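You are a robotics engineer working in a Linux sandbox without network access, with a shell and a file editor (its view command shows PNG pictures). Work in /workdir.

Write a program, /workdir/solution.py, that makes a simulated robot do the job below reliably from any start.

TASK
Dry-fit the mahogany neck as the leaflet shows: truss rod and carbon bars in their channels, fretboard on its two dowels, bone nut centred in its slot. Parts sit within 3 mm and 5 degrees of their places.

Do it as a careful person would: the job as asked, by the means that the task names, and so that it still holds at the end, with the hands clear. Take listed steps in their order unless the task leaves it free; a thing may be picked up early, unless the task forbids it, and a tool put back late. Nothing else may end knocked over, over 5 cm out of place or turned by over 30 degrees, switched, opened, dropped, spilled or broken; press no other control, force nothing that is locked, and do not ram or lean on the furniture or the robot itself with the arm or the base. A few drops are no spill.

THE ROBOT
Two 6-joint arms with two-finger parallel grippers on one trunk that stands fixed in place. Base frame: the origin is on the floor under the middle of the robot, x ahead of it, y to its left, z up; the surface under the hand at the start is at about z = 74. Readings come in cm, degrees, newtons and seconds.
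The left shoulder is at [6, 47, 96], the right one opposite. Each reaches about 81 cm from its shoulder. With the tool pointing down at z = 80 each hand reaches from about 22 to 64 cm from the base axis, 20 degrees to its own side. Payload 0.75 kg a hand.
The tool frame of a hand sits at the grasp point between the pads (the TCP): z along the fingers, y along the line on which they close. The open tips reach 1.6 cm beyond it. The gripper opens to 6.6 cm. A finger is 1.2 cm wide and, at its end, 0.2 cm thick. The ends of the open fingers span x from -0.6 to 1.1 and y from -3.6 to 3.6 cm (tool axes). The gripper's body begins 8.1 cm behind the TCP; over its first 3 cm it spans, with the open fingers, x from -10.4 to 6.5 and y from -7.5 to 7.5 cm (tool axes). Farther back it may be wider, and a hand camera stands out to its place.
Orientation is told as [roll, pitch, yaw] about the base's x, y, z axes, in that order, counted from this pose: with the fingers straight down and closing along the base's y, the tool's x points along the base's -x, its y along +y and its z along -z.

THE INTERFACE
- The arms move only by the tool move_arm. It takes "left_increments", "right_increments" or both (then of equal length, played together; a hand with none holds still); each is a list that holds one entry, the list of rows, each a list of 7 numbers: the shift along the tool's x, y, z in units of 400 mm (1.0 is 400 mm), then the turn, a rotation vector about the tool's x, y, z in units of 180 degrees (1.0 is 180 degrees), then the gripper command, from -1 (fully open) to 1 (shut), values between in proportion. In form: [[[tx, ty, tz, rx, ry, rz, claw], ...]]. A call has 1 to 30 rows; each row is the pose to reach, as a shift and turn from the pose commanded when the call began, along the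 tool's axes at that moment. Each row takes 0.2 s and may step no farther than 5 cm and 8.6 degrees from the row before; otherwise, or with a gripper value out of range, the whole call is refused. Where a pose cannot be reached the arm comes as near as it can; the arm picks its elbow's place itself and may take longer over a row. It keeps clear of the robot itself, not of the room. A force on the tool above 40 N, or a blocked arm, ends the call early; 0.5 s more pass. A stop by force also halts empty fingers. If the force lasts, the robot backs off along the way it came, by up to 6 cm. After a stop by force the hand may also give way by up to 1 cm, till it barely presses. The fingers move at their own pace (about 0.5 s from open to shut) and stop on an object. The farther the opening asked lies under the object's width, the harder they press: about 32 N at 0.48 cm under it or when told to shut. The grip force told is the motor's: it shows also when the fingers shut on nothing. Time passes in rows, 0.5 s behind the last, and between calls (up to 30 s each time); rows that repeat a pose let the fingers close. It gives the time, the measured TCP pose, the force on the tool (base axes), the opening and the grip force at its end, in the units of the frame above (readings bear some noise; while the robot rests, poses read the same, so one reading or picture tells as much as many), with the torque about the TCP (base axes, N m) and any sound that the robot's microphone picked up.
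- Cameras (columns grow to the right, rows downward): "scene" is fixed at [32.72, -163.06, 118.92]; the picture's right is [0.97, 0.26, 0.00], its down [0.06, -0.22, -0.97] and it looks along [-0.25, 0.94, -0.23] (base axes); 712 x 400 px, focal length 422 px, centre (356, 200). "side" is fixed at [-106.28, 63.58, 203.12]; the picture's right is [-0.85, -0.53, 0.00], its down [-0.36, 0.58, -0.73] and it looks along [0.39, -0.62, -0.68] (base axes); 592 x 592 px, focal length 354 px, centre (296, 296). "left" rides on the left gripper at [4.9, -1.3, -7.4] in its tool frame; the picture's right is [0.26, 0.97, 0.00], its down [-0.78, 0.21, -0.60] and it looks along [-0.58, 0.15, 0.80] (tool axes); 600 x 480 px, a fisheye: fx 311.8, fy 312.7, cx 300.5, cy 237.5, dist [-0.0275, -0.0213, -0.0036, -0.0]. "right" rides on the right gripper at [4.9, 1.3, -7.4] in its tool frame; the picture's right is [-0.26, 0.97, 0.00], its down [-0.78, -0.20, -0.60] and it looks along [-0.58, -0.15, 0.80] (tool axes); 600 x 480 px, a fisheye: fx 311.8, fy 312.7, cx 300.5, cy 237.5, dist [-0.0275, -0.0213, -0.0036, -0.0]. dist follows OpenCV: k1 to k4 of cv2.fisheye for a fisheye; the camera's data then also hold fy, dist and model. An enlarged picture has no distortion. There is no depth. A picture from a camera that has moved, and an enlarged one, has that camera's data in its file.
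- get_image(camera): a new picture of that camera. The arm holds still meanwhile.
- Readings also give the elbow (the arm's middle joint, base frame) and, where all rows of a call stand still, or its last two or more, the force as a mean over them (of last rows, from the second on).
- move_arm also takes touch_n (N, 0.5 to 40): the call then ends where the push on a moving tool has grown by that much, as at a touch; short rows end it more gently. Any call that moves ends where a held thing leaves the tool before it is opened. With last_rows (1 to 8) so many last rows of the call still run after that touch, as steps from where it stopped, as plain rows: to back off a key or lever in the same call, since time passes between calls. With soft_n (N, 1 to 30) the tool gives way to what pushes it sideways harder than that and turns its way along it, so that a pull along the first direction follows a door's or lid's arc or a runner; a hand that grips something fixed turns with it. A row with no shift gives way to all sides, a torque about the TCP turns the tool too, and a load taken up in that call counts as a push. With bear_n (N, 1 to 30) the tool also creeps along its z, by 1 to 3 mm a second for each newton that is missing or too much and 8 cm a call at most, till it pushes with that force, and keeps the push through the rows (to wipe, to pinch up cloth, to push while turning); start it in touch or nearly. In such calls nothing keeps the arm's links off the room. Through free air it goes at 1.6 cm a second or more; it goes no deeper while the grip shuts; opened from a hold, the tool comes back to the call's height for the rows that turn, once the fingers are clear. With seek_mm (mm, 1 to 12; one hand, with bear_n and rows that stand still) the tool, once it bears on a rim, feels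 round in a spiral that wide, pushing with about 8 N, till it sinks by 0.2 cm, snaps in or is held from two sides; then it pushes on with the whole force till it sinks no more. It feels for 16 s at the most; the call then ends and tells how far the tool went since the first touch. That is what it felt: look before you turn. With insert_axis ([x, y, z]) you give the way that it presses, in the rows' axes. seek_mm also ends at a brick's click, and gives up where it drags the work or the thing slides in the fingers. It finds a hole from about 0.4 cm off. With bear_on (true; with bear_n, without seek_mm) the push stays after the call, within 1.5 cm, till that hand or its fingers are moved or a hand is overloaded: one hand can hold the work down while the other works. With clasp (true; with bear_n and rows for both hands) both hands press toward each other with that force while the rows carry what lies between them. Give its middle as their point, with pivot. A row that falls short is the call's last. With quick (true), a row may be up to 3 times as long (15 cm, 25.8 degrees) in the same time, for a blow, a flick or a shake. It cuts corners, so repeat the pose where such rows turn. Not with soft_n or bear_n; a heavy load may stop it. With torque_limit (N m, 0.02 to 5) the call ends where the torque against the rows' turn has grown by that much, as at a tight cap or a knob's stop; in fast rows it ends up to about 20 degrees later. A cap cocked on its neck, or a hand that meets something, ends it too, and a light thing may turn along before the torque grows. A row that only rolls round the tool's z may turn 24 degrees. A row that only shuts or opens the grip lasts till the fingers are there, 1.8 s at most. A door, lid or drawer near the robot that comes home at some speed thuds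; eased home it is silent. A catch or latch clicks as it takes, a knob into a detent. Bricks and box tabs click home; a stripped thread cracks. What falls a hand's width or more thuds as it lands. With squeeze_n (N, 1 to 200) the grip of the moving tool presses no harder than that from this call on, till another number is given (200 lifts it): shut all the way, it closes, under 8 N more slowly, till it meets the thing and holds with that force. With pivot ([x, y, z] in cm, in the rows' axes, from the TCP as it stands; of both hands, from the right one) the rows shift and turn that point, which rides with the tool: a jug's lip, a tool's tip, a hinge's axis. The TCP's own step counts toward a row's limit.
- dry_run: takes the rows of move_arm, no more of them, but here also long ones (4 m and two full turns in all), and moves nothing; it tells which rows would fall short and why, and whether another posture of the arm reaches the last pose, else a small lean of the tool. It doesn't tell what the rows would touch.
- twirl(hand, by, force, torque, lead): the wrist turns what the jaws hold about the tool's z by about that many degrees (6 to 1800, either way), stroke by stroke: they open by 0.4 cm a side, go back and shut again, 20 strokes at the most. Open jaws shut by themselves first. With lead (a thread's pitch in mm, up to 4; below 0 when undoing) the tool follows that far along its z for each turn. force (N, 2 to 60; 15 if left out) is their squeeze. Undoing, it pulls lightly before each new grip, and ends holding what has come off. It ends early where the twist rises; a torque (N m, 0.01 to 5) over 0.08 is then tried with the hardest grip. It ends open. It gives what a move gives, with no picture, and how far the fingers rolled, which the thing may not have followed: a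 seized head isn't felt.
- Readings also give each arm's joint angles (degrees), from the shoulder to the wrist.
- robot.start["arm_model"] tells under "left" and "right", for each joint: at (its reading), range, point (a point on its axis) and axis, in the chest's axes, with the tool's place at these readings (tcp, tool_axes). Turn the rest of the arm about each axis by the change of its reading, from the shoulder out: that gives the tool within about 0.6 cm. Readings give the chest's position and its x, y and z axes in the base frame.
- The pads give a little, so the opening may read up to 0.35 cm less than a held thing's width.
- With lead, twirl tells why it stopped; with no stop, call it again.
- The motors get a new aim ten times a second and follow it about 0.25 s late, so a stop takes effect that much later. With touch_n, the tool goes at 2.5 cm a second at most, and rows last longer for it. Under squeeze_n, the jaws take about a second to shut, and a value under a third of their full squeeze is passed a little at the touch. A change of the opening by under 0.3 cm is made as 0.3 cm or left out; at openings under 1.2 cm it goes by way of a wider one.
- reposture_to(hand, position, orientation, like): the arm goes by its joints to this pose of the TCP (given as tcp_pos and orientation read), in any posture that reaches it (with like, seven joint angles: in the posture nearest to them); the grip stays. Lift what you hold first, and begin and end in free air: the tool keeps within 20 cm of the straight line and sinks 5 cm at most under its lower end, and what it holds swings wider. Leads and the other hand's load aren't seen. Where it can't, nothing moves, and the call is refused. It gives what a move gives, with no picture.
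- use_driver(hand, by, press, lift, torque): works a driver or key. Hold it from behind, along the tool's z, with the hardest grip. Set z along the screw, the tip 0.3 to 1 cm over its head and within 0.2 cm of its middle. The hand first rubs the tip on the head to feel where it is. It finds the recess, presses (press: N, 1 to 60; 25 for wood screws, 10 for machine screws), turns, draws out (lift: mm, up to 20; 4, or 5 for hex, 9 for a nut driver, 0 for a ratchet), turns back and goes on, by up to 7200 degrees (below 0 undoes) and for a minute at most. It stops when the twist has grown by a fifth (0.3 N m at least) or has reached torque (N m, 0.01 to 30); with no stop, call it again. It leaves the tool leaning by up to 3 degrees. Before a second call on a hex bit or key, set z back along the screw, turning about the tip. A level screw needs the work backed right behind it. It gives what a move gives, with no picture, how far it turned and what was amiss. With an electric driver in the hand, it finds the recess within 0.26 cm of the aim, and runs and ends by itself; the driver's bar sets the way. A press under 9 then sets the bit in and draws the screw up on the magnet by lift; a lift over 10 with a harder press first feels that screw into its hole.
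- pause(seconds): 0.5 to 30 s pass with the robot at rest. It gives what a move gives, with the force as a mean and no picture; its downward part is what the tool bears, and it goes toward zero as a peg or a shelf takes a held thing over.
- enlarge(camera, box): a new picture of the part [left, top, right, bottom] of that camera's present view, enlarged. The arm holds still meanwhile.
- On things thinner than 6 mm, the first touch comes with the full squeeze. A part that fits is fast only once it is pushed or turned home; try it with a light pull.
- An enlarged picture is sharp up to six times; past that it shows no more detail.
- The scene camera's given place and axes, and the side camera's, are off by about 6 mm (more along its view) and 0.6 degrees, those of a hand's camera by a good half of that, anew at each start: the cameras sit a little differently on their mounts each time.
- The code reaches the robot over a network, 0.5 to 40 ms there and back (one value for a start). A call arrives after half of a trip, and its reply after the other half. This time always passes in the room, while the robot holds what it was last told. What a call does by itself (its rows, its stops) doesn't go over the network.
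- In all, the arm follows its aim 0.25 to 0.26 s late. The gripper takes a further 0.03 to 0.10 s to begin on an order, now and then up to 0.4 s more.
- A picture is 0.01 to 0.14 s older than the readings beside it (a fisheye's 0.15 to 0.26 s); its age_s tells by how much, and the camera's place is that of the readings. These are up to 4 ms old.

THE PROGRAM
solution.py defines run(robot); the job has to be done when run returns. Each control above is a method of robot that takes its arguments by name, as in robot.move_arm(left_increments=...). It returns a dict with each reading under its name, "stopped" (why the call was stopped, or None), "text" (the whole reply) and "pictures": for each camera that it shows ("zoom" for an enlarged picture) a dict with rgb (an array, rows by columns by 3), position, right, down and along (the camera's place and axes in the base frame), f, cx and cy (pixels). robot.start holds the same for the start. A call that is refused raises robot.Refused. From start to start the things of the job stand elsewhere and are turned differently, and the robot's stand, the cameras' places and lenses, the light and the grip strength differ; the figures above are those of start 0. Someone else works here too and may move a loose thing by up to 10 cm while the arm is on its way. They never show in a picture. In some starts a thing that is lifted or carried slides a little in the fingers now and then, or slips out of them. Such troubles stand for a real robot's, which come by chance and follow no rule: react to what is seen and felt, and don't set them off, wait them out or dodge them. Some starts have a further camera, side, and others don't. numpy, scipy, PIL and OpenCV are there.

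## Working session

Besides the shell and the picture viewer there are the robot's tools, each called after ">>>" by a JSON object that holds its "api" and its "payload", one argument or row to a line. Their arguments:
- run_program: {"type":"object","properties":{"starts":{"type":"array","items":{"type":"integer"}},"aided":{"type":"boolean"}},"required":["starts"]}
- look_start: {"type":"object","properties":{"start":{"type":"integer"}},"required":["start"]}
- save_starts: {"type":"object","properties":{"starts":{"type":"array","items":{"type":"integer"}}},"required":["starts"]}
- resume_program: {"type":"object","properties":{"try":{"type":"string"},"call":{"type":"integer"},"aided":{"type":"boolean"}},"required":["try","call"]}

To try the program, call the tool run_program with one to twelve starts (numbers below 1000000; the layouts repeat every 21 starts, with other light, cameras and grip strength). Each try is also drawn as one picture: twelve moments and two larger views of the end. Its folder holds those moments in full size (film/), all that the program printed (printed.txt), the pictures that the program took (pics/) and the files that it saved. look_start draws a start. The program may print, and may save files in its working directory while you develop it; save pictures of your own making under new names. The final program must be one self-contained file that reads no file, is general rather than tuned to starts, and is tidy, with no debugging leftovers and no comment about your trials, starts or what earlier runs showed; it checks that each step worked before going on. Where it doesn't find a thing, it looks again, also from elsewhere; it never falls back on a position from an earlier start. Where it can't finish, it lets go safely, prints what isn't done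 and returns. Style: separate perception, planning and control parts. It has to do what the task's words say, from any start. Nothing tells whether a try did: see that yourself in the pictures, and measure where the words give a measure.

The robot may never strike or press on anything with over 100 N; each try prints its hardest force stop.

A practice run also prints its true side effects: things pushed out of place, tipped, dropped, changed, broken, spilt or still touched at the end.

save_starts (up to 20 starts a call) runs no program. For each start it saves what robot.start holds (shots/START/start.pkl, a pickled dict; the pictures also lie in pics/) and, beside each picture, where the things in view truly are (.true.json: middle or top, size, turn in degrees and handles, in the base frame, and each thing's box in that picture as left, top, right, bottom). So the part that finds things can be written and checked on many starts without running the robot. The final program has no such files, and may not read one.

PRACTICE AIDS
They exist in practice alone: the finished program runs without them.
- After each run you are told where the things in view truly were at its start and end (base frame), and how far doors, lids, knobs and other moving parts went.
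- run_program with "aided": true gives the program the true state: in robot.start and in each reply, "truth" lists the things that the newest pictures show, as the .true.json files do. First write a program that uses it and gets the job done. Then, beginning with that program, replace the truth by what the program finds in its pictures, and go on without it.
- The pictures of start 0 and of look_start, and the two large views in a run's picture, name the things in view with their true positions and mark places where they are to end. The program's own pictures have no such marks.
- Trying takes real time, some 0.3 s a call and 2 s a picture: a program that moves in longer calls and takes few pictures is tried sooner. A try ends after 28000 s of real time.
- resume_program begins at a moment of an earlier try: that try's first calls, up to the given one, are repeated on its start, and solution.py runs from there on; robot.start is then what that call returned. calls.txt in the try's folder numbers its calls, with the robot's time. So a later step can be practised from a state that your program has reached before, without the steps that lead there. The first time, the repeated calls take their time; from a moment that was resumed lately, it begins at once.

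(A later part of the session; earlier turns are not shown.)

```bash
cd /workdir && cat src/25_parts.py; cat hooks.py; cat exp/lyd2.py
```

```text
# ======================================================================================================
# The parts: where each belongs, how it can lie, and how it can be gripped
# ======================================================================================================
POINTING_DOWN = np.array([[0, 1, 0], [1, 0, 0], [0, 0, -1.0]])
GRASP = np.dtype([("tool", float, (4, 4)), ("width", float), ("cost", float)])


def signed(*values):
    return (0, *values, *np.negative(values))


def pinches(shape, headings, depth, pitches, offsets=(0,), rolls=(0,), corner=1.0, cost=0.0, lever=1.0, tipping=False):
    """Grasps from above, in the part's frame.

    The pads close along x turned by the heading. A point of the tips' edge, from their middle (corner 0)
    to their lower corner (1), lies so deep under the part's top and so far along y from its centre.
    If the part tips between rolled pads, they are centred on it as it then stands.
    """
    table = np.array(list(itertools.product(headings, pitches, rolls, offsets)), float)
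    heading, pitch, roll = table[:, :3].T * DEG
    rotation = turn(heading, Z) @ POINTING_DOWN @ turn(roll, X) @ turn(pitch, Y)
    centres, solid = table[:, 3:] * Y, shape.solids[0]
    slopes = rotation[..., 1] * (1, 1, 0) @ solid.planes[:, :3].T
    width = 2 * (-solid.heights(centres) / np.maximum(slopes, 1e-6)).min(axis=1)
    edge = TIP - np.outer(np.clip(rotation[:, 2, 0] * 4, -1, 1), X) * corner * np.ptp(TIP_X) / 2
    height = shape.size[2] / 2 - depth - width / 2 * abs(np.sin(roll)) * (not tipping)
    centres = centres - tipping * (shape.size[2] - depth) * rotation[:, 2:, 1] * rotation[..., 1] * (1, 1, 0)
    grasps = np.zeros(len(table), GRASP)
    grasps["tool"] = pose(centres + np.outer(height, Z) - dot(rotation, edge[:, None]), rotation)
    grasps["width"] = width
    grasps["cost"] = cost + pitch ** 2 + (roll / 0.14) ** 2 + (table[:, 3] / lever) ** 2
    return grasps[grasps["width"] < FULL_OPENING - 0.35]


def lying_pinches(shape, headings, depth, cost=0.0):
    """Grasps from above for a small part that has fallen over."""
    fallen = pose(rotation=shape.stances[1][0])
    lying = Shape(shape.solids_at(fallen), shape.edges)
    grasps = pinches(lying, headings, depth, signed(15, 30, 42, 52), rolls=signed(4), cost=cost)
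    grasps["tool"] = inverse(fallen) @ grasps["tool"]
    return grasps


def corner_pinches(shape, roll):
    """Grasps across either diagonal of a long part, with the hand rolled by some degrees."""
    level = pinches(shape, (0, 180), 0.87, signed(10, 20, 30, 38, 45), signed(1.5, 3), lever=2.5)
    grasps = np.concatenate([level, level])
    grasps["tool"] = np.concatenate([pose(rotation=turn(side * roll * DEG, Y)) @ level["tool"] for side in (-1, 1)])
    grasps["width"] += 0.1
    return grasps


@dataclass(eq=False)
class Kind:
    """A kind of part.

    It sinks by `seat` into its goal, and gets in if its marks are within their slack. It is offered leaning by
    `lean` degrees and short of its stop by `backoff`; the stop lies `onward`, or else at the end that goes in first.
    If its groove is open at one end, it can lie in there as far from the stop as its `play`.
    If it has flat sides, the pads turn it flush with them, and it may go in rolled by one of its `cants`.
    It is rocked `across` its groove, or in circles if it has none. It is pushed with up to `firmness` newtons, and
    counts as seated within its tolerance. If a transfer costs more than its ease, it is better moved to another
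    place first; its rough grasps are good only for that.
    """
    name: str
    shape: Shape
    goals: list
    seat: float
    marks: list
    slack: list
    grasps: np.ndarray
    symmetries: np.ndarray
    yaws: np.ndarray
    tilts: np.ndarray
    lean: float = 0.0
    backoff: float = 0.0
    play: float = 0.0
    onward: np.ndarray = None
    cants: tuple = (0,)
    across: tuple = (1, 0, 0)
    firmness: float = 16.0
    tolerance: tuple = (0.3, 0.3)
    ease: float = 4.0
    rough_grasps: tuple = ()

    @property
    def long(self):
        return bool(self.shape.size.max() > 10)

    @property
    def doubt(self):
        """How far off a guess of its pose may be."""
        return spread(0.3, 1.0 if self.long else 5.0)

    @property
    def looseness(self):
        """How far off a guess of its pose in the fingers may be, in the tool's axes."""
        return spread((0.3, 0.08, 0.3), (2, 4, 2)) if self.long else spread((0.15, 0.04, 0.15), (1, 10, 1))

    @property
    def slips(self):
        """Twists in the tool frame by which it may have slid between the pads, the smallest first."""
        steps = (signed(0.7, 1.4), signed(1.5, 3, 5, 8)) if self.long else (signed(0.5), signed(12, 25, 40))
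        twists = [np.array([along, 0, 0, 0, pitch * DEG, yaw * DEG])
                  for along, pitch, yaw in itertools.product(*steps, signed(2, 4) if self is BOARD_KIND else (0,))]
        return sorted(twists, key=lambda twist: abs(twist[0]) + abs(twist[3:]).sum() * self.shape.size.max() / 2)[1:]


def part_kinds():
    """The parts in the leaflet's order."""
    pitches, alone, slight = signed(10, 20, 30, 38, 45, 50), pose()[None], np.arange(-4, 4.1, 0.5)
    rod = Kind("truss rod", ROD, [pose((0, ROD_CHANNEL_END - 21.4, NECK_TOP - 0.45))], 0.9,
               [(0, -18.4, -0.45), (0, 21.4, -0.45)], [(0.025, 0.08, 0.08), (0.1, 0.1, 0.25)],
               pinches(ROD, (0, 180), 0.48, pitches, signed(1, 2, 3), signed(4, 8), lever=2.5, tipping=True),
               alone, np.arange(360), slight, lean=2.5, backoff=0.4, play=4.0, onward=Y, cants=signed(4, 8),
               tolerance=(0.25, 0.25))
    bar = Kind("carbon bar", BAR, [pose((x, np.mean(BAR_CHANNEL_Y), NECK_TOP - 0.3)) for x in (BAR_CHANNEL_X, -BAR_CHANNEL_X)],
               0.6, [(0, -18, -0.3), (0, 18, -0.3)], [(0.025, 0.08, 0.08), (0.1, 0.1, 0.25)],
               pinches(BAR, (0, 180), 0.32, pitches, signed(2, 4, 6, 8, 10), signed(4, 8), lever=8, tipping=True),
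               alone, np.arange(-90, 90), slight, lean=2.5, backoff=0.3, cants=signed(4, 8))
    rolled = pose(rotation=np.concatenate([turn(np.arange(0, 360, 10) * DEG, Z) @ end for end in (UPRIGHT, UPSIDE_DOWN)]))
    dowel = Kind("dowel", DOWEL, [pose((*hole, NECK_TOP - 0.3)) for hole in DOWEL_HOLES], 1.2,
                 [(0, 0, -0.9), (0, 0, 0.9)], [(0.03, 0.03, 0.12), (0.07, 0.07, 0.12)],
                 np.concatenate([pinches(DOWEL, [0], 0.6, signed(10, 20, 30, 38, 45, 50, 55), corner=0.5),
                                 pinches(DOWEL, [0], 0.35, (-50, -45, -40, 40, 45, 50), corner=-0.4, cost=1.5)]),
                 rolled, np.arange(0, 180, 20), np.zeros(1), across=(0, 0, 0), firmness=32,
                 rough_grasps=[lying_pinches(DOWEL, headings, 0.46, cost) for headings, cost in (([0], 0), ([90], 4), ([-35, 35], 6))])
    deep = [pinches(BOARD, (0, 180), min(1.3, 1.7 - 6 * np.sin(roll * DEG)), signed(10, 20, 30),
                    signed(4, 7, 10, 17) if roll < 9 else signed(3, 6, 9), (roll, -roll), lever=12)
            for roll in (1, 4, 6, 8, 10, 11.5, 13)]
    shallow = pinches(BOARD, (0, 180), 0.38, signed(10, 20, 30), signed(4, 8), signed(3, 5), cost=1, lever=12)
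    board = Kind("fretboard", BOARD, [pose((0, BOARD_Y, NECK_TOP + 0.3))], 0.6,
                 [*((x, y - BOARD_Y, -0.3) for x, y in DOWEL_HOLES), (-2.5, 0, -0.3)],
                 [(0.03, 0.03, 0.08), (0.08, 0.08, 0.25), (0.2, 0.2, 0.15)],
                 pinches(BOARD, (0, 180), 0.5, pitches, signed(1, 2, 3), signed(3, 5), lever=2.5),
                 alone, np.arange(360), 2 * slight, lean=1.3, across=(0, 0, 0), ease=2.5,
                 rough_grasps=[*deep, shallow])
    turned = pose(rotation=np.array([UPRIGHT, HALF_TURN, UPSIDE_DOWN, HALF_TURN @ UPSIDE_DOWN]))
    nut = Kind("nut", NUT, [pose((0, np.mean(NUT_SLOT), NECK_TOP + 0.3), turn(np.pi / 2, Z))], 0.3,
               [(0, -2.15, -0.6), (0, 2.15, -0.6), (0, 0, 0.6)], [(0.08, 0.035, 0.08)] * 2 + [(0.15, 0.06, 0.1)],
               np.concatenate([pinches(NUT, [0], 0.28, (*pitches, 54, -54), signed(0.8, 1.5), signed(4, 8, 12),
                                       lever=2, tipping=True),
                               pinches(NUT, [0], 0.28, (-54, -50, 50, 54), (-1.5, 1.5), (-16.5, 16.5), lever=2, tipping=True),
                               pinches(NUT, [90], 0.35, pitches, corner=0.6, cost=1.5),
                               pinches(NUT, [90], 0.4, (-50, -45, -40, 40, 45, 50), corner=-0.62, cost=4)]),
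               turned, np.arange(0, 180, 5), np.arange(-40, 41, 5), backoff=0.2, onward=-Y, cants=signed(4, 8, 12, 16.5),
               across=(0, 1, 0), firmness=4, tolerance=(0.2, 0.3), rough_grasps=[lying_pinches(NUT, (0, 90), 0.38)])
    return rod, bar, dowel, board, nut


KINDS = ROD_KIND, BAR_KIND, DOWEL_KIND, BOARD_KIND, NUT_KIND = part_kinds()
ROD_ON_ITS_SIDE = replace(ROD_KIND, shape=LYING_ROD, cants=(0,), grasps=pinches(
    LYING_ROD, (0, 180), 0.4, signed(10, 20, 30, 38, 45, 50), signed(1, 2, 3), signed(4, 8), lever=2.5))
ROD_BY_ITS_CORNERS = replace(ROD_ON_ITS_SIDE, grasps=corner_pinches(LYING_ROD, 39))
BOARD_BY_ITS_HEEL = replace(BOARD_KIND, rough_grasps=(), grasps=np.concatenate([
    pinches(BOARD, (0, 180), depth, signed(5, 10, 15, 20, 25, 30), (-21.0, -21.7, -22.3, -22.7, -23.0), rolls, lever=8)
    for depth, rolls in ((0.5, signed(6, 8, 10, 11.5, 13)), (0.4, (-14, -6, 6, 14)), (0.33, (-15.5, 15.5)))]))


@dataclass(eq=False)
class Part:
    """One part, with its pose as far as known, its earlier one while it is looked for, and its goal once it is seated.

    While it is held: its pose in the tool frame, its width between the pads, where it was taken from, and how far
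    it has been seen to drift on its way into its seat.
    It is stubborn if pressing did not bring it home. It is to be gripped higher than usual by its lift.
    Only the truss rod has to be told to be on its side, since its pose does not show that.
    """
    kind: Kind
    place: np.ndarray = None
    goal: np.ndarray = None
    hold: np.ndarray = None
    width: float = None
    home: np.ndarray = None
    drift: np.ndarray = None
    earlier: np.ndarray = None
    stubborn: bool = False
    lift: float = 0.0
    on_its_side: bool = False

    @property
    def shape(self):
        return self.kind.shape

    @property
    def fallen(self):
        return not self.kind.long and abs(self.place[2, 2]) < 0.5

    @property
    def overhang(self):
        """How far its far end may droop while it is held off its middle."""
        return 0.15 * max(0.0, abs(point(inverse(self.hold), TIP) @ self.shape.axis) - 3) * (self.kind is BOARD_KIND)

    def nearest(self, goal):
        """Of the poses that are equivalent to a goal, the one that is most like its own."""
        goals = goal @ self.kind.symmetries
        return goals[norm(twist_between(self.place, goals, origin(goal))[:, 3:]).argmin()]

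    def engages(self, goal):
        """Tells whether it is partly in its seat, where it may be pressed and slid home."""
        offsets = carry(self.place, self.kind.marks) - carry(goal, self.kind.marks)
        return offsets[:, 2].min() < self.kind.seat - 0.12 and np.all(abs(offsets[:, :2]) < (0.45, 0.45 + self.kind.play))


def toppled(goal):
    """Poses in which a dowel may lie beside its hole."""
    headings = turn(np.arange(0, 360, 30) * DEG, Z)
    return [pose(origin(goal) + 0.6 * (Z + heading @ X), heading @ turn(np.pi / 2, Y)) for heading in headings]


def lies_on_rest(board):
    return abs(board[2, 3] - BOARD_REST.size[2] - 0.3) < 0.35 and board[2, 2] > np.cos(9 * DEG)


def nut_is_askew(offsets):
    """Tells from its marks' offsets whether the nut leans away from the fretboard, or stands on the far rim of its slot."""
    foot = offsets[:2].mean(axis=0)
    return offsets[2, 1] - foot[1] > 0.13 or offsets[:2, 1].max() > (0.15 if foot[2] > 0.18 else 0.3)
import sys,pickle,time,os,traceback
sys.stdout=open('out.txt','w',buffering=1)
np.set_printoptions(precision=2,suppress=True,linewidth=200)
cv2.setNumThreads(1)
try:
    import ctypes
        for _n in('scipy_openblas_set_num_threads64_','scipy_openblas_set_num_threads','openblas_set_num_threads'):
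            if hasattr(ctypes.CDLL(_l),_n):getattr(ctypes.CDLL(_l),_n)(1)
except Exception as _e:print(_e)
T0=time.time();os.makedirs('dbg',exist_ok=True);NOTE=[0]
def _l(v,n=2):return '['+' '.join('%g'%(round(x,n)+0) for x in np.ravel(v))+']'
def _tw(t):return _l(t[:3])+_l(t[3:]/DEG,1)
def _pp(p):return '(%.2f %.2f %.2f) y%.1f p%.1f r%.1f'%(*origin(p),np.arctan2(-p[0,1],p[1,1])/DEG,np.arcsin(p[2,1].clip(-1,1))/DEG,np.arcsin(-p[2,0].clip(-1,1))/DEG) if p is not None else 'None'
def _vd(v):return vars(v)|dict(screens=[(s.corners,s.planes) for s in v.screens],fingers=[f.corners for f in v.fingers])
def _say(*a):
    if LAND[0]:print();LAND[0]=0
    print(f'[{NOTE[0]:3d} c{CALLS[0]} {time.time()-T0:.0f}s]',*a)
def _note(self,kind,*a):
    if kind=='land':
        k,m=a
        if k==0:print('      land',end='')
        print(' %.0f'%(abs(m[:,:2]).max()*100)+'/%.0f'%(m[np.abs(m[:,2]).argmax(),2]*100),end='');LAND[0]=1;return
    if kind=='sank':print('   sank %.0fN%s'%(a[0],_l(a[1])),end='');LAND[0]=1;return
    if kind=='state':
        pickle.dump(dict(hands=[{k:v for k,v in vars(h).items() if k not in('robot','partner','linkage','calibration','held')}|dict(cal={k:v for k,v in vars(h.calibration).items() if k!='linkage'}) for h in self.hands],parts=[(p.place,p.goal) for p in self.parts],leaflet=self.leaflet.corners,stands=[self.stands.get(s) for s in(BLOCK,ROD_REST,BOARD_REST)],surveys=self.surveys),open(f'dbg/state_{CALLS[0]}.pkl','wb'));return
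    if kind=='noway':
        h,G=a;_say('NOWAY',h.side,'q',(h.q/DEG).round(),'other',(h.partner.q/DEG).round(),[(h.calibration.joints(g)/DEG).round().tolist() for g in G[:2]],origin(G[0]) if G else '');return
    if LAND[0]:print();LAND[0]=0
    NOTE[0]+=1
    if kind in('look','first'):
        hand,views,fit=a[:3];t=tw(twist_between(np.eye(4),fit.place,origin(hand.tool)))
        _say(f'  {kind} {hand.side} n{len(views)} sup {fit.support:.2f}/{fit.count} x {fit.cross_support:.2f}/{fit.cross_count} d',t,np.round(a[3:],2),'eye',views[0].eye.round(0))
    elif kind in('measure','inspect'):
        hand,views,fit,p=a;k=p if kind=='inspect' else p.kind
        d=_tw(twist_between(p.place,fit.place,origin(p.place))) if kind=='measure' else ''
        _say(f'{kind} {k.name} sup {fit.support:.2f}/{fit.count} x {fit.cross_support:.2f}/{fit.cross_count}',_pp(fit.place),'d',d,'w %.2f'%hand.opening,_true(k,fit.place))
        pickle.dump(dict(views=[_vd(v) for v in views],place=fit.place,kind=k.name,guess=getattr(p,'place',None)),open(f'dbg/{NOTE[0]:03d}.pkl','wb'))
    elif kind=='side':
        V,g=a;o=[]
        for ys in (np.arange(-17,-8.,.5),np.arange(17,8.,-.5)):o+=['%.1f/%.1f'%(black_share(V,carry(g,[(0,y,.3) for y in ys]))[0],black_share(V,carry(g,[(x,y,.5) for y in ys for x in(-.18,.18)]))[1])]
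        _say('OFFSETS side',*o,_true(BAR_KIND,g));pickle.dump(dict(views=[_vd(v) for v in V],place=g,kind=BAR_KIND.name,guess=None),open(f'dbg/{NOTE[0]:03d}.pkl','wb'))
    elif kind=='mount':_say('mount',_tw(a[0]),a[1:])
    elif kind=='found':_say('found',a[0].kind.name,_pp(a[0].place))
    elif kind=='candidate':_say('  cand',a[0].name,'%.2f q%.2f/%d'%(a[1],a[2].quality,a[2].count),_pp(a[2].place),'SIDE'*a[2].on_its_side)
    elif kind=='plan':
        p,t=a
        if not t.hand:return _say('plan',p.kind.name,'NONE')
        g=t.grasp['tool'];J=t.hand.calibration.joints
        _say('plan',p.kind.name,t.hand.side,'cost %.1f'%t.cost,'tip',_l(point(g,TIP)),'z',_l(g[:3,2]),'y',_l(g[:3,1]),'q',_l(J(t.start@g)/DEG,0),_l(J(t.goal@g)/DEG,0),'to',_pp(t.goal).split(' p')[0])
    elif kind=='gripped':_say('gripped %.2f'%a[0].opening)
    elif kind=='sunk':
        h,p,g,stop=a;_say('sunk stop %.2f'%stop,'by readings',(carry(h.tool@p.hold,p.kind.marks)-carry(g,p.kind.marks)).round(2).tolist())
    elif kind=='offsets':
        p,o=a;_say('OFFSETS' if p.hold is not None else 'hover',*map(_l,o))
    elif kind=='halt':_say('HALT',a[0].side,(a[1]['stopped'] or '')[11:95],a[1][a[0].side+'_ft_force'],[k for k in a[1] if 'reach' in k],'tip',_l(point(a[0].tool,TIP)))
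    else:_say(kind,*a)
LAND=[0];CALLS=[0]
Workshop.note=_note;Hand.note=_note;Fitter.PATIENCE=6
class _Robot:
    def __init__(s,r):s._r=r;s.start=r.start;s.Refused=r.Refused
    def __getattr__(s,n):
        CALLS[0]+=1;f=getattr(s._r,n)
        def g(**k):
            r=f(**k);t=r.get('truth')
            if t and r.get('pictures'):_truth(t)
            return r
        return g
TR={};NECK0=[]
def _truth(t):
    t=t['things'] if isinstance(t,dict) else t
    for nm in('truss rod','carbon bar','black dowel','dotted fretboard','top nut','mahogany neck'):
        L=[e for e in t if e['name'].endswith(nm)]
        if L:TR[nm]=(CALLS[0],L)
    if not NECK0 and 'mahogany neck' in TR:NECK0.append(TR['mahogany neck'][1][0])
def _true(k,place):
    L=[v for n,v in TR.items() if n.endswith(k.name)]
    if not L or 'mahogany neck' not in TR:return ''
    n=TR['mahogany neck'][1][0];c=np.array(n['centre']);R=turn(-(n['yaw']+90)*DEG,Z)
    P=[(R@(e['centre']-c)+(0,0,c[2]-74),e) for e in L[0][1]];p,e=min(P,key=lambda x:norm(x[0]-origin(place)))
    m=c-NECK0[0]['centre']
    return 'T%s y%d t%d'%(_l(p,1),e['yaw']-n['yaw'],e['tilt'])+(' old' if CALLS[0]-L[0][0]>3 else '')+(' NECK%s %d'%(_l(m,1),n['yaw']-NECK0[0]['yaw']) if abs(m).max()>.15 or n['yaw']!=NECK0[0]['yaw'] else '')
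_run=run
_init=Workshop.__init__;_stock0=Workshop.take_stock
def _resume(path):
    "dev: continue from a pickled state (file runs/RUN/dbg/state_CALL.pkl)"
    S=pickle.load(open(path,'rb'));CALLS[0]=int(path.split('_')[-1][:-4])
    def init(self,robot):
        robot.start=pickle.load(open(os.path.dirname(path)+'/start.pkl','rb'));_init(self,robot)
        for h,d in zip(self.hands,S['hands']):vars(h.calibration).update(d.pop('cal'));vars(h).update(d)
        for p,(a,b) in zip(self.parts,S['parts']):p.place,p.goal=a,b
        self.leaflet=Solid(S['leaflet']);self.stands={s:p for s,p in zip((BLOCK,ROD_REST,BOARD_REST),S['stands']) if p is not None};self.surveys=S['surveys']
    def stock(self):Workshop.take_stock=_stock0
    Workshop.__init__=init;Workshop.take_stock=stock
def run(robot):
    robot=_Robot(robot)
    if robot.start.get('truth'):_truth(robot.start['truth'])
    if 'arm_model' not in robot.start or CALLS[0] or os.path.exists('/workdir/resume.txt'):_resume(open('/workdir/resume.txt').read().strip())
    else:pickle.dump(robot.start,open('dbg/start.pkl','wb'))
    try:_run(robot)
    except Exception:print();print(traceback.format_exc())
    _say('END')
_survey0=Workshop.survey
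def _survey(self):
    V=_survey0(self)
    pickle.dump(dict(views=[_vd(v) for v in V],mounting=[h.calibration.mounting() for h in self.hands],parts=[(p.place,p.goal) for p in self.parts]),open(f'dbg/survey{self.surveys}.pkl','wb'))
    return V
Workshop.survey=_survey
exec(open('/workdir/exp/lyd.py').read().split("if __name__")[0])
L=int(sys.argv[1]);F,d=setup(L)
class Done(Exception):pass
def pick(part,t):raise Done('E' if t.grasp['cost']>4 and t.grasp['width']>1.5 else 'O' if t.grasp['cost']>=6 else 'n')
def stroke(hand,tool,way,dist,solids):raise Done('R')
F.pick=pick;F.stroke=stroke
for y in(-29,-10,4,12,20):
    for x,z in((4,1.19),(6.2,.3),(7.4,.3),(9,.3)):
        row='';t0=time.time()
        for yaw in range(0,180,30):
            d.place=lying(x,y,yaw,z)
            if clearance(carry(d.place,DOWEL.wires),F.solids(d))<-.05:row+=' ';continue
            try:row+='.' if not F.make_easier(d,DOWEL_KIND.goals[1:],np.inf) else '?'
            except Done as e:row+=str(e)
        print(x,y,row,'%.0fs'%(time.time()-t0),flush=True)
```

```bash
cd /workdir && cat src/70_workshop.py; cat exp/lyd.py; cat mock.py | head -120
```

```text
# ======================================================================================================
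# The workshop: both hands, what is known of the bench, and how that knowledge is got
# ======================================================================================================
class Workshop:
    """The two hands and what is known of the things on the bench."""
    SURVEY = (((0, 24), (0, 0)), ((-19, 29), (-12, 4)), ((-19, 15), (-13, 0)), ((-19, 1), (-12, -4)), ((-13, 18), (10, 0)),
              ((-10, -4), (0, -3)), ((9, 4), (-2, -4)), ((10, 26), (0, 8)), ((10, 16), (-14, 0)))

    def __init__(self, robot):
        self.hands = [Hand(robot, "right"), Hand(robot, "left")]
        self.hands[0].partner, self.hands[1].partner = self.hands[::-1]
        self.parts = [Part(kind) for kind in KINDS for _ in kind.goals]
        self.leaflet = leaflet_solid(np.array([(15, -35, 0), (15, 35, 0)]))
        self.stands = {}
        self.surveys = 0

    def solids(self, *without):
        """All known bodies on the bench, but for the given parts, stands or the neck."""
        things = [(shape, place) for shape, place in ((NECK, pose()), *self.stands.items()) if shape not in without]
        things += [(part.shape, part.place) for part in self.parts if part.place is not None and part not in without]
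        deck = DECK.at(self.hands[0].calibration.mounting())
        return [self.leaflet, deck, *HARDWARE_TRAY, *(solid for shape, place in things for solid in shape.solids_at(place))]

    def screens(self, kind, part=None):
        """All that may hide a part. A long one that lies flush in its channel still shows its upper edges."""
        return self.solids(NECK, part) + [solid.grown(-0.13 * kind.long) for solid in NECK.solids]

    def park(self, hand):
        """Takes an empty hand up and back to its own side."""
        home, route = home_posture(hand), None
        if hand.calibration.tools and norm(hand.q - home) > 5 * DEG:
            hand.rise(max(0.1, 9 - origin(hand.tool)[2]))
            route = plan_route(hand, hand.calibration.tool(home), self.solids(), hand.partner)
        hand.follow(joint_steps(hand.q, home) if route is None else route)
        if hand.stopped:
            hand.start_afresh(home)
        hand.grip(FULL_OPENING)

    def go(self, hand, *goals):
        """Moves a hand to the first of the tool poses that it can get to; if need be, free hands make way first."""
        for idle in (None, *(free for free in (hand.partner, hand) if not free.busy)):
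            if idle:
                self.park(idle)
            routes = (plan_route(hand, goal, self.solids(hand.held), hand.partner) for goal in goals)
            route = next((route for route in routes if route is not None), None)
            if route is not None:
                return hand.follow(route)
        self.note("noway", hand, goals)
        raise Trouble(f"there is no way for the {hand.side} hand")

    def look(self, hand, spots=()):
        """Takes a wide picture and enlargements of (spot, radius), and finds the hand's true pose from the neck.

        The last fit leaves out the jig's cross edges, since the neck has some play along it.
        """
        other = hand.partner
        arm = gripper_solids(other.tool, other.opening)
        wide = hand.picture()
        wide.screens = arm
        views = [wide] + [hand.zoom(wide, np.array(spot, float), radius) for spot, radius in spots
                          if wide.shows(spot + np.array([0 * Z, X, -X, Y, -Y]) * radius / 3, 25).sum() > 1]
        for view in views:
            view.screens = [solid.grown(0.06) for solid in self.solids(NECK)] + arm
            view.fingers += [finger.at(inverse(view.place) @ other.tool) for finger in finger_solids(other.opening)]
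        tool, doubt = hand.calibration.tool(wide.q), hand.calibration.doubt(wide.q)
        error = np.sqrt(np.trace(doubt[:3, :3]) + np.trace(doubt[3:, 3:]) * wide.eye[2] ** 2)
        fit = fit_shape(views, NECK, pose(), 4 * doubt, narrowing(0.3), origin(tool))
        if error > 0.45 or fit.quality < 0.6:
            guess = search_neck(wide, pose(), 2 + min(2 * error, 4), np.arange(-4, 4.1, 1), (-3, 0, 3), 0.15)
            second = fit_shape(views, NECK, guess, 4 * doubt + np.diag(spread(0.5, 1) ** 2), narrowing(0.5), origin(tool))
            fit = max(fit, second, key=lambda fit: fit.quality)
        self.note("look", hand, views, fit, error)
        correction = pose()
        if fit.quality > 0.55 and fit.count > 120:
            fit = fit_shape(views, BARE_NECK, fit.place, spread(0.15, 0.3), narrowing(0.15), origin(tool))
            correction, doubt = inverse(fit.place), np.linalg.inv(fit.information / 12 + np.linalg.inv(doubt))
            hand.calibration.learn(wide.q, correction @ tool, np.linalg.inv(fit.information + np.diag(spread(3, 6) ** -2)))
        for view in views:
            view.place, view.doubt, view.screens = correction @ view.place, repivoted(doubt, -origin(tool)), arm
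        return views

    def note(self, *what):
        pass

    def calibrate_camera(self, hand):
        """Finds the camera's true place on the hand from the fingertips in its picture."""
        wide = hand.picture()
        tips = [hand.zoom(wide, point(hand.tool, (0.3, y, 1.0)), 1.7) for y in (-3.3, 3.3)]
        for view in tips:
            view.place, view.fingers = pose(), []
        shape = Shape([], fingertip_edges(hand.opening), fuzz=0.001)
        for shift in sorted(itertools.product(signed(1), signed(1), signed(0.7, 1.4, 2.1)), key=norm):
            guess = shifted(inverse(hand.told_mount), np.multiply(shift, (0.45, 0.45, 1)))
            fit = fit_shape(tips, shape, guess, spread((0.4, 0.4, 0.8), 0.4), narrowing(0.6), 0 * Z)
            if fit.support > 0.85:
                hand.mount = inverse(fit.place)
                self.note("mount", twist_between(hand.told_mount, hand.mount, origin(hand.mount)), shift, fit.support)
                return True
        return False

    def sight_neck(self, hand, guesses, shift, closely):
        """Starts the hand's calibration afresh from a search for the neck; returns the fit."""
        wide, fits = hand.picture(), []
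        fitted = [solid.grown(0.1) for part in self.parts if part.goal is not None for solid in part.shape.solids_at(part.goal)]
        shape = Shape(NECK.solids + fitted, NECK.edges, fuzz=NECK.fuzz)
        for guess in guesses:
            guess = search_neck(wide, guess, shift, np.arange(-15, 15.1, 1.5), (-3, 0, 3), 0.3)
            guess = search_neck(wide, guess, 3, np.arange(-2, 2.1, 0.5), (-2, -1, 0, 1, 2), 0.15)
            fits.append(fit_shape([wide], shape, guess, spread(1.5, 3), narrowing(0.6), wide.eye))
            if fits[-1].quality > 0.75:
                break
        fit = max(fits, key=lambda fit: fit.support + fit.quality)
        if closely:
            spots = [point(fit.place, (0, y, NECK_TOP)) for y in ((13, 26) if self.end_of(hand) > 0 else (-29, -22))]
            views = [wide] + [hand.zoom(wide, spot, 7) for spot in spots]
            fit = fit_shape(views, shape, fit.place, spread(1.5, 3), narrowing(0.6), wide.eye)
        self.note("first", hand, [wide], fit)
        if fit.support > 0.55 and fit.count > 100:
            neck = inverse(hand.calibration.mounting()) @ fit.place
            seen = inverse(fit.place) @ hand.calibration.tool(wide.q)
            level = pose((*origin(neck)[:2], 74), turn(np.arctan2(neck[1, 0], neck[0, 0]), Z))
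            hand.calibration = Calibration(hand.linkage, inverse(level))
            hand.calibration.learn(wide.q, seen, np.diag(spread(0.2, 0.4) ** 2))
        return fit

    def find_neck(self, hand):
        """Ties the hand's camera to its fingertips, and the arm to the neck."""
        side = np.sign(hand.linkage.shoulder[1])
        for x, y, lean in ((40, 16, 14), (44, 24, 22), (36, 8, 6), (40, 32, 12), (46, 12, 22), (30, 20, 0)):
            hand.calibration = Calibration(hand.linkage, pose())
            tool = pose((x, side * y - 8, 98), turn(np.pi - lean * DEG, Y))
            hand.follow(joint_steps(hand.q, hand.linkage.inverse(tool)))
            hand.rest()
            if not self.calibrate_camera(hand):
                continue
            self.sight_neck(hand, [pose((53, -10, 74), turn(heading, Z)) for heading in (0, np.pi)], 24, False)
            if hand.calibration.tools and self.face_landmark(hand):
                fit = self.sight_neck(hand, [pose()], 12, True)
                if fit.quality > 0.65 and fit.cross_count > 25:
                    return
        hand.calibration = Calibration(hand.linkage, pose())
        raise Trouble("the neck was not found")

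    def knows_neck(self, hand):
        """Tells whether the neck is where the hand's calibration has it."""
        if not hand.calibration.tools or not self.face_landmark(hand):
            return False
        wide, spot = hand.picture(), self.landmark(hand)
        wide.screens = [solid.grown(0.06) for solid in self.solids(NECK)]
        fits = (fit_shape([wide], shape, pose(), spread(0.4, 0.6), narrowing(0.5), wide.eye) for shape in (NECK, NECK_SURROUND))
        return any(fit.quality > 0.6 and norm(point(fit.place, spot) - spot) < 0.4 for fit in fits)

    def landmark(self, hand):
        return np.array([-2, 21 * self.end_of(hand) - 3, NECK_TOP])

    def face_landmark(self, hand):
        """Brings the hand's camera over its end of the neck; tells whether it gets there."""
        with suppress(Trouble):
            self.view_from(hand, self.landmark(hand), 28 * Z)
            return True
        return False

    def end_of(self, hand):
        """+1 for the hand at the neck's head, -1 for the one at its heel."""
        return np.sign(hand.linkage.shoulder[1] * hand.calibration.base[1, 1])

    def nearer_hand(self, spot):
        return min(self.hands, key=lambda hand: norm(point(hand.calibration.mounting(), hand.linkage.shoulder) - spot))

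    def view_from(self, hand, spot, offset):
        """Brings the hand's camera near to a place beside a spot, and turns it to the spot."""
        other = hand.partner
        options = viewpoints(hand, spot, self.solids(), other, [other.q])
        options.sort(key=lambda option: option[2] + norm(option[0] - spot - offset) / 3)
        hand.grip(FULL_OPENING)
        self.go(hand, *(tool for _, tool, _ in options[:5]))
        hand.rest()

    def survey(self):
        """Pictures of the whole bench, each place from several sides, and from other sides at each call.

        The front edge is always seen from before it, so that a part there shows against the bench.
        """
        views, angle = [], self.surveys * 100 * DEG
        self.surveys += 1
        for hand in self.hands:
            self.park(hand.partner)
            if not self.knows_neck(hand):
                self.find_neck(hand)
            mirror = (1, self.end_of(hand), 1)
            for place, offset in self.SURVEY:
                spot = np.array([*place, 0.0]) * mirror
                swing = turn(angle if on_bench(spot, 5) else 0.6 * np.sin(angle), Z)
                self.view_from(hand, spot, swing @ (*offset, 27) * mirror)
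                views += self.look(hand, [(spot + 6 * Y, 11), (spot - 6 * Y, 11)])
        return views

    def take_stock(self):
        """Finds the stands and every part that is not seated."""
        views = self.survey()
        loose = [part for part in self.parts if part.goal is None]
        for view in views:
            view.screens = NECK.solids[:3]
        chart = Chart(views)
        self.leaflet = chart.leaflet() or self.leaflet
        chart.erase(self.leaflet)
        for shape, yaws in ((BLOCK, np.arange(0, 90, 3)), (ROD_REST, np.arange(-90, 90, 2))):
            for score, place in chart.search(shape, yaws, [0], 4, [])[:1]:
                lift = place[2, 3] + shape.corners[:, 2].min()
                if score > 0.55 and lift < 0.35:
                    place = shifted(place, -lift * Z)
                    self.stands[shape] = fit_shape(near_views(views, shape, place), shape, place,
                                                   spread((0.5, 0.5, 0.01), (0.01, 0.01, 3)), narrowing(0.6)).place
        for part in (part for part in loose if part.place is not None):
            part.earlier, part.place = part.place, None
        rest = self.stands.pop(BOARD_REST, None) if any(part.kind is BOARD_KIND for part in loose) else None
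        for kind in (BOARD_KIND, ROD_KIND, BAR_KIND, NUT_KIND, DOWEL_KIND):
            if kind is NUT_KIND:
                sticks = [carry(part.place, np.outer((-0.5, 0.5), part.shape.size * Y)) for part in self.parts
                          if part.kind in (ROD_KIND, BAR_KIND) and part.place is not None]
                for view in views:
                    view.screens = NECK.solids[:3]
                chart = Chart(views, sticks)
                chart.erase(self.leaflet)
            for part in (part for part in loose if part.kind is kind):
                self.identify(part, chart, views)
                self.note("found", part)
                if kind is BOARD_KIND:
                    self.place_rest(part.place, rest)

    def place_rest(self, board, earlier):
        """The fretboard's rest stays where it was, unless the fretboard is there now. At first it is hidden under that."""
        if earlier is None:
            if board is not None and lies_on_rest(board):
                self.stands[BOARD_REST] = pose(origin(board) * (1, 1, 0), levelled(board))
        elif board is None or clearance(carry(board, BOARD.wires), BOARD_REST.solids_at(earlier)) > -0.38:
            self.stands[BOARD_REST] = earlier

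    def identify(self, part, chart, views):
        """Looks for a part that has no place yet. A long one does not come to lie the other way round."""
        kind, earlier = part.kind, part.earlier
        for view in views:
            view.screens = self.screens(kind)
        for goal in kind.goals if kind is BAR_KIND else ():
            if clearance(origin(goal), self.solids(NECK)) > 0.1 and lies_flush(views, goal, 0.6):
                part.place = goal
                return
        solids = self.solids() + [underpinned(other.shape.solids_at(other.place)[0]) for other in self.parts
                                  if kind is DOWEL_KIND and other.kind is BOARD_KIND and other.place is not None]
        yaws = kind.yaws
        if earlier is not None and kind in (ROD_KIND, BOARD_KIND):
            yaws = yaws[turn(yaws * DEG, Z) @ Y @ earlier[:3, 1] > 0]
        found = chart.search(kind.shape, yaws, kind.tilts, 20 if kind.long else 40, solids)
        guesses = [place for score, place in found[:4 if kind.long else 10] if score > 0.15]
        guesses += [place @ pose(slide * Y) for place in guesses[:kind.long] for slide in (-1.2, -0.6, 0.6, 1.2)]
        if earlier is not None:
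            guesses += [earlier, *(goal for goal in kind.goals if norm(origin(goal) - origin(earlier)) < 2.5)]
        fits = (fit_loose(near_views(views, kind.shape, guess), kind, guess) for guess in guesses)
        candidates = [(fit.quality * min(1, fit.count / 30) + chart.score(kind.shape, fit.place), fit)
                      for fit in fits if self.is_possible(kind, fit.place, solids)]
        for merit, fit in sorted(candidates, key=lambda entry: -entry[0])[:3]:
            self.note("candidate", kind, merit, fit)
            if not kind.long and merit > 0.5:
                fit = self.inspect(kind, fit.place)
            if fit.quality > 0.6 and merit > (0.9 if kind.long else 0.5) and self.is_possible(kind, fit.place, solids):
                part.place, part.on_its_side = fit.place, fit.on_its_side
                return

    def is_possible(self, kind, place, solids):
        """Tells whether a part can be at a place: in no other thing and, if it is small, at its seat or free on the bench."""
        centre, others = origin(place), self.solids(NECK)
        if clearance(centre, others) < 0.1 or clearance(carry(place, kind.shape.wires), others) < -0.38:
            return False
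        seated = any(norm(origin(goal) - centre) < 1.5 for goal in kind.goals)
        return kind.long or seated or (on_bench(centre + X, 0.4) and clearance(centre, solids) > 0)

    def inspect(self, kind, place):
        """Fits a small part to close pictures from two sides."""
        hand = self.nearer_hand(origin(place))
        self.park(hand.partner)
        views = []
        for offset in ((-14, 0, 20), (0, 16 * self.end_of(hand), 19)):
            self.view_from(hand, origin(place), np.array(offset))
            views += self.look(hand, [(origin(place), 4)])
        for view in views:
            view.screens = self.solids()
        fit = fit_shape(views, kind.shape, place, 2 * kind.doubt, narrowing(0.7))
        self.note("inspect", hand, views, fit, kind)
        return fit if fit.count > 30 else Fit(place, fit.information)

    def side_views(self, part, place):
        """Low views across both ends of a long part."""
        views = []
        for hand in self.hands:
            hand.busy = False
        for spot in carry(place, np.outer((-0.35, 0.35), part.shape.size * Y)):
            hand = self.nearer_hand(spot)
            way = (point(hand.calibration.mounting(), hand.linkage.shoulder) - spot) * X
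            self.view_from(hand, spot, 18 * unit(way) + 12 * Z)
            views += self.look(hand, [(spot, 5)])
        for view in views:
            view.screens = view.screens + self.screens(part.kind, part)
        self.note("side", views, place)
        return views

    def pictures_of(self, worker, part, marks, slack, to_grip):
        """Fresh views of a part, the other hand's from two sides and the worker's own.

        For a part that is to be gripped, they are placed by the worker's hand rather than by the neck.
        """
        kind, observer, looks = part.kind, worker.partner, []
        spots = [(spot, 3.5) for spot in carry(part.place, marks[:2 if kind.long else 1])]
        observer.grip(FULL_OPENING)
        for tools in best_viewpoints(observer, worker, kind.shape, part.place, marks, slack, self.solids(part)):
            with suppress(Trouble):
                self.go(observer, *tools)
                observer.rest()
                looks += [(worker.q, view) for view in self.look(observer, spots)]
        views = self.look(worker, spots + [(point(worker.tool, TIP), 3.5)] * kind.long)
        for then, view in looks:
            if worker.held is part:
                view.place = worker.tool @ inverse(worker.calibration.tool(then)) @ view.place
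            view.doubt = view.doubt + to_grip * views[0].doubt
        for view in views if to_grip else ():
            view.place, view.doubt = worker.calibration.tool(view.q) @ worker.mount, np.zeros((6, 6))
        views += [view for _, view in looks]
        for view in views:
            view.screens = view.screens + self.screens(kind, part)
        return views

    def measure(self, worker, part, marks, slack, doubt, pivot, others=(), to_grip=False):
        """Fits a part to fresh pictures: where it is thought to be, at the other poses, and where it may have slid to."""
        kind, held = part.kind, worker.held is part
        views = self.pictures_of(worker, part, marks, slack, to_grip)
        if held:
            part.place = worker.tool @ part.hold
        fit = max((fit_shape(views, kind.shape, place, doubt, narrowing(0.5), pivot) for place in (part.place, *others)),
                  key=lambda fit: fit.merit * fit.quality)
        needed = fit.merit + 0.25 * abs(fit.merit) + 5
        for twist in kind.slips if held and fit.quality < 0.7 else ():
            slid = fit_shape(views, kind.shape, worker.tool @ twisted(part.hold, twist, TIP), doubt, narrowing(0.5), pivot)
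            if slid.merit > max(needed, fit.merit):
                fit = slid
            if fit.quality > 0.85:
                break
        self.note("measure", worker, views, fit, part)
        if fit.quality < 0.5 or fit.count < 15:
            raise Trouble(f"the {kind.name} is not where it should be")
        part.place = fit.place
        if held:
            part.hold = inverse(worker.tool) @ part.place
import glob,json,sys,pickle,time
for _f in sorted(glob.glob('/workdir/src/*.py')):exec(compile(open(_f).read(),_f,'exec'))
np.set_printoptions(precision=2,suppress=True,linewidth=200)
class R:
    start=pickle.load(open('/workdir/shots/0/start.pkl','rb'))
def setup(L):
    LAY=json.load(open('/workdir/exp/layouts.json'))[str(L)];BACK=inverse(pose((*LAY['neck'],74)))
    F=Fitter(R)
    for h in F.hands:h.calibration=Calibration(h.linkage,BACK);h.calibration.learn(h.q,BACK@h.linkage.forward(h.q),np.eye(6)*1e-6)
    F.leaflet=leaflet_solid(np.array(LAY['leaflet']));F.stands={BLOCK:np.array(LAY['block']),ROD_REST:np.array(LAY['rod rest']),BOARD_REST:np.array(LAY['board rest'])}
    for p in F.parts:
        if p.kind is BOARD_KIND:p.place=np.array(LAY['fretboard'][0])
    return F,[p for p in F.parts if p.kind is DOWEL_KIND][0]
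def lying(x,y,yaw,z=.3):return pose((x,y,z),turn(yaw*DEG,Z)@turn(np.pi/2,Y))
if __name__=='__main__':
    L=int(sys.argv[1]);F,d=setup(L);near=pose((-14,12,.3),turn(np.pi/2,Z)@turn(np.pi/2,X))
    sets={'now':DOWEL_KIND.rough_grasps[0],'ends':lying_pinches(DOWEL,[90],.46),'obl':lying_pinches(DOWEL,[-35,35],.46)}
    print({k:(len(g),g['width'][0].round(2)) for k,g in sets.items()})
    for y in(-29,-10,4,12,20):
        for x,z in((4,1.19),(6.2,.3),(7.4,.3),(9,.3)):
            row=[]
            for yaw in range(0,180,30):
                p=lying(x,y,yaw,z);s=''
                if clearance(carry(p,DOWEL.wires),F.solids(d))<-.05:row.append('   ');continue
                for k,g in sets.items():
                    t=plan_transfer(F.hands,replace(DOWEL_KIND,grasps=g,rough_grasps=()),p,near,F.solids(d),0);s+=k[0] if t.hand else '.'
                row.append(s)
            print(x,y,row,flush=True)
# offline logic test: python3 mock.py START [exp file]   (ideal arms, truth instead of fits, no contact)
import sys,os,glob,pickle,json,time
ST=int(sys.argv[1]);D=f'/tmp/mock/x_start{ST}';os.makedirs(D,exist_ok=True);os.chdir(D)
for _f in sorted(glob.glob('/workdir/src/*.py')):exec(compile(open(_f).read(),_f,'exec'))
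exec(open('/workdir/devlib.py').read())
exec(compile(open('/workdir/hooks.py').read().replace("sys.stdout=open('out.txt','w',buffering=1)","").replace('pickle.dump(','(lambda *a:0)('),'hooks.py','exec'))
for _f in sys.argv[2:]:
    if _f.endswith('.py'):exec(compile(open('/workdir/'+_f).read(),_f,'exec'))
LAY=json.load(open('/workdir/exp/layouts.json'))[str(ST%21)]
NK=pose((*LAY['neck'],74));BACK=inverse(NK)
class Refused(Exception):pass
CAL={};_c=[a[4:] for a in sys.argv if a.startswith('cal=')]
def _cal(h):
    run=_c[0];f=sorted(glob.glob(f'/workdir/runs/{run}/dbg/state_*.pkl'),key=lambda f:int(f.split('_')[-1][:-4]))[-1]
    d=pickle.load(open(f,'rb'))['hands'][h.side=='left']['cal'];c=Calibration(h.linkage,BACK);vars(c).update(d)
    st=int(run.split('start')[1]);o=json.load(open('/workdir/exp/layouts.json'))[str(st%21)]['neck']
    c.base=shifted(c.base,(o[0]-LAY['neck'][0],o[1]-LAY['neck'][1],0));c.learn=lambda *a:None
    return c
class Robot:
    Refused=Refused
    def __init__(s):
        s.start=pickle.load(open(f'/workdir/shots/{ST%21}/start.pkl','rb'));s.calls=0;s.t=0;s.pics=0
        s.H={k:Hand(s,k) for k in('left','right')};s.cmd={k:h.command for k,h in s.H.items()};s.w={k:6.6 for k in s.H};s.held={}
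        s.things=[[k,np.array(p)] for k in KINDS for p in LAY[k.name]]
    def tool(s,k):return CAL[k].tool(s.H[k].linkage.inverse(s.cmd[k])) if CAL else BACK@s.cmd[k]
    def reply(s):
        r=dict(stopped=None)
        for k,h in s.H.items():
            q=h.linkage.inverse(s.cmd[k]);a=np.zeros(7);a[JOINTS]=q/DEG*h.linkage.signs;c=h.linkage.forward(q)
            r|={k+'_joint angles':a,k+'_tcp_pos':origin(c),k+'_orientation':Rotation.from_matrix(c[:3,:3]@np.diag([-1.,1,-1])).as_euler('xyz',degrees=True),k+'_grip_width':s.w[k],k+'_grasp_force':30.*(k in s.held),k+'_ft_force':[0,0,0]}
            if norm(origin(c)-origin(s.cmd[k]))>.3:r['out of reach']=1
        return r
    def move_arm(s,**kw):
        s.calls+=1
        for k in s.H:
            if k+'_increments' not in kw:continue
            rows=np.array(kw[k+'_increments'][0]);s.t+=len(rows)*.2+.5;r=rows[-1];assert len(rows)<=30
            s.cmd[k]=s.cmd[k]@pose(r[:3]*40,turn(1.,r[3:6]*np.pi));w=3.3*(1-r[6]);T=s.tool(k)
            if k in s.held:
                th,hold,wd=s.held[k];th[1]=T@hold
                for g in th[0].goals:
                    g=min((g@y for y in th[0].symmetries),key=lambda p:norm(twist_between(p,th[1],origin(p))*[1,1,1,3,3,3]))
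                    o=carry(th[1],th[0].marks)-carry(g,th[0].marks)
                    if abs(o[:,:2]).max()<1 and o[:,2].min()<th[0].seat-.1:th[1]=shifted(g,Z*max(0,o[:,2].min()))
                if w>wd:
                    del s.held[k]
                    for g in th[0].goals:
                        if norm(origin(g)-origin(th[1]))<1.5:th[1]=min((g@y for y in th[0].symmetries),key=lambda p:norm(twist_between(p,th[1],origin(p))))
            elif w<s.w[k]:
                for th in s.things:
                    pts=carry(inverse(th[1])@T,[(x,y,z) for x in np.linspace(*TIP_X,5) for y in np.arange(-3.3,3.3,.05) for z in(1.55,1.3,1.1,.9,.7,.5,.3,.1,-.1)])
                    ins=th[0].shape.solids[0].distance(pts)<0
                    if ins.any():
                        y=carry(inverse(T)@th[1],pts[ins])[:,1];wd=np.ptp(y)+.05
                        if wd>w and abs(y).max()<s.w[k]/2+.05:
                            th[1]=shifted(th[1],-T[:3,1]*(y.max()+y.min())/2);s.held[k]=th,inverse(T)@th[1],wd-.1
            s.w[k]=s.held[k][2] if k in s.held else w
        return s.reply()
    def reposture_to(s,hand,position,orientation,**kw):
        s.cmd[hand]=pose(position,Rotation.from_euler('xyz',orientation,degrees=True).as_matrix()@np.diag([-1.,1,-1]));return s.reply()
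    def pic(s,k,zoom):
        s.pics+=1;c=s.cmd[k]@s.H[k].told_mount;p=dict(s.start['pictures'][k],position=origin(c),right=c[:3,0],down=c[:3,1],along=c[:3,2]);return p
    def pause(s,seconds):return s.reply()
    def get_image(s,camera):return dict(pictures={camera:s.pic(camera,0)})
    def enlarge(s,camera,box):return dict(pictures=dict(zoom=s.pic(camera,1)))
Hand.PLAY=Hand.PLAY*0
_rk,_pl=Fitter.rake,Fitter.pull
def _board():return [t for t in R.things if t[0] is BOARD_KIND][0]
def _rake(s,edge,way,d):
    h=_rk(s,edge,way,d);print('RAKE %.1f'%d,h.side)
    if abs(edge[2]-2)<.1 and edge[0]>5:_board()[1]=Swing(s.stands[BOARD_REST],point(h.calibration.mounting(),h.linkage.shoulder))(_board()[1],d*28/24)
    else:LAY['block']=shifted(np.array(LAY['block']),way*d)
    return h
def _pull(s,sw,d):
    h=_pl(s,sw,d);print('PULL %.1f'%d,h.side);_board()[1]=sw(_board()[1],d);return h
Fitter.rake,Fitter.pull=_rake,_pull
R=Robot()
if _c:CAL.update({k:_cal(h) for k,h in R.H.items()});print({k:(c.values[6:12]/DEG).round(1) for k,c in CAL.items()})
def fit_shape(views,shape,guess,doubt,reaches,pivot=None):
    if shape in(NECK,BARE_NECK):return Fit(pose(),np.eye(6)*1e5,1,500,1,50)
    c=[p@y for k,p in R.things if k.shape is shape for y in k.symmetries]
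    p=min(c,key=lambda p:norm(twist_between(guess,p,origin(guess))*[1,1,1,3,3,3]));ok=float(norm(origin(p)-origin(guess))<2.5)
    return Fit(p if ok else guess,np.eye(6)*1e4,ok,300,ok,20)
def search_neck(view,guess,*a):return guess
def _stock(self,*a,**k):
    for h in self.hands:
        if not h.calibration.tools:
            h.bias*=0;h.calibration=Calibration(h.linkage,BACK);h.calibration.learn(h.q,BACK@h.linkage.forward(h.q),np.eye(6)*1e-6);h.calibration=CAL.get(h.side,h.calibration);self.park(h)
    self.leaflet=leaflet_solid(np.array(LAY['leaflet']))
    self.stands={BLOCK:np.array(LAY['block']),ROD_REST:np.array(LAY['rod rest']),BOARD_REST:np.array(LAY['board rest'])}
    for k in KINDS:
        free=[p for kk,p in R.things if kk is k and not any(q.goal is not None and norm(origin(q.goal)-origin(p))<.5 for q in self.parts)]
        for part,p in zip([q for q in self.parts if q.kind is k and q.goal is None],free):part.place=p
Workshop.take_stock=_stock
if 'quiet' in sys.argv:
    _n0=_note
    def _note(self,kind,*a):
        if kind not in('look','land','measure','offsets','sunk','gripped','found'):_n0(self,kind,*a)
    Workshop.note=_note;Hand.note=_note
if 'board' in sys.argv:
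    for k in KINDS[:3]:
        for t,g in zip([t for t in R.things if t[0] is k],k.goals):t[1]=g
    _i0=Fitter.__init__
    def _i(s,r):
        _i0(s,r)
        for k in KINDS[:3]:
            for p,g in zip([p for p in s.parts if p.kind is k],k.goals):p.goal=p.place=g
    Fitter.__init__=_i
_run(R)
print('MOCK',ST,'calls',R.calls,'pics',R.pics,'t %.0f'%R.t,'seated',[int(any(norm(origin(g)-origin(p))<.01 for g in k.goals)) for k,p in R.things])
```

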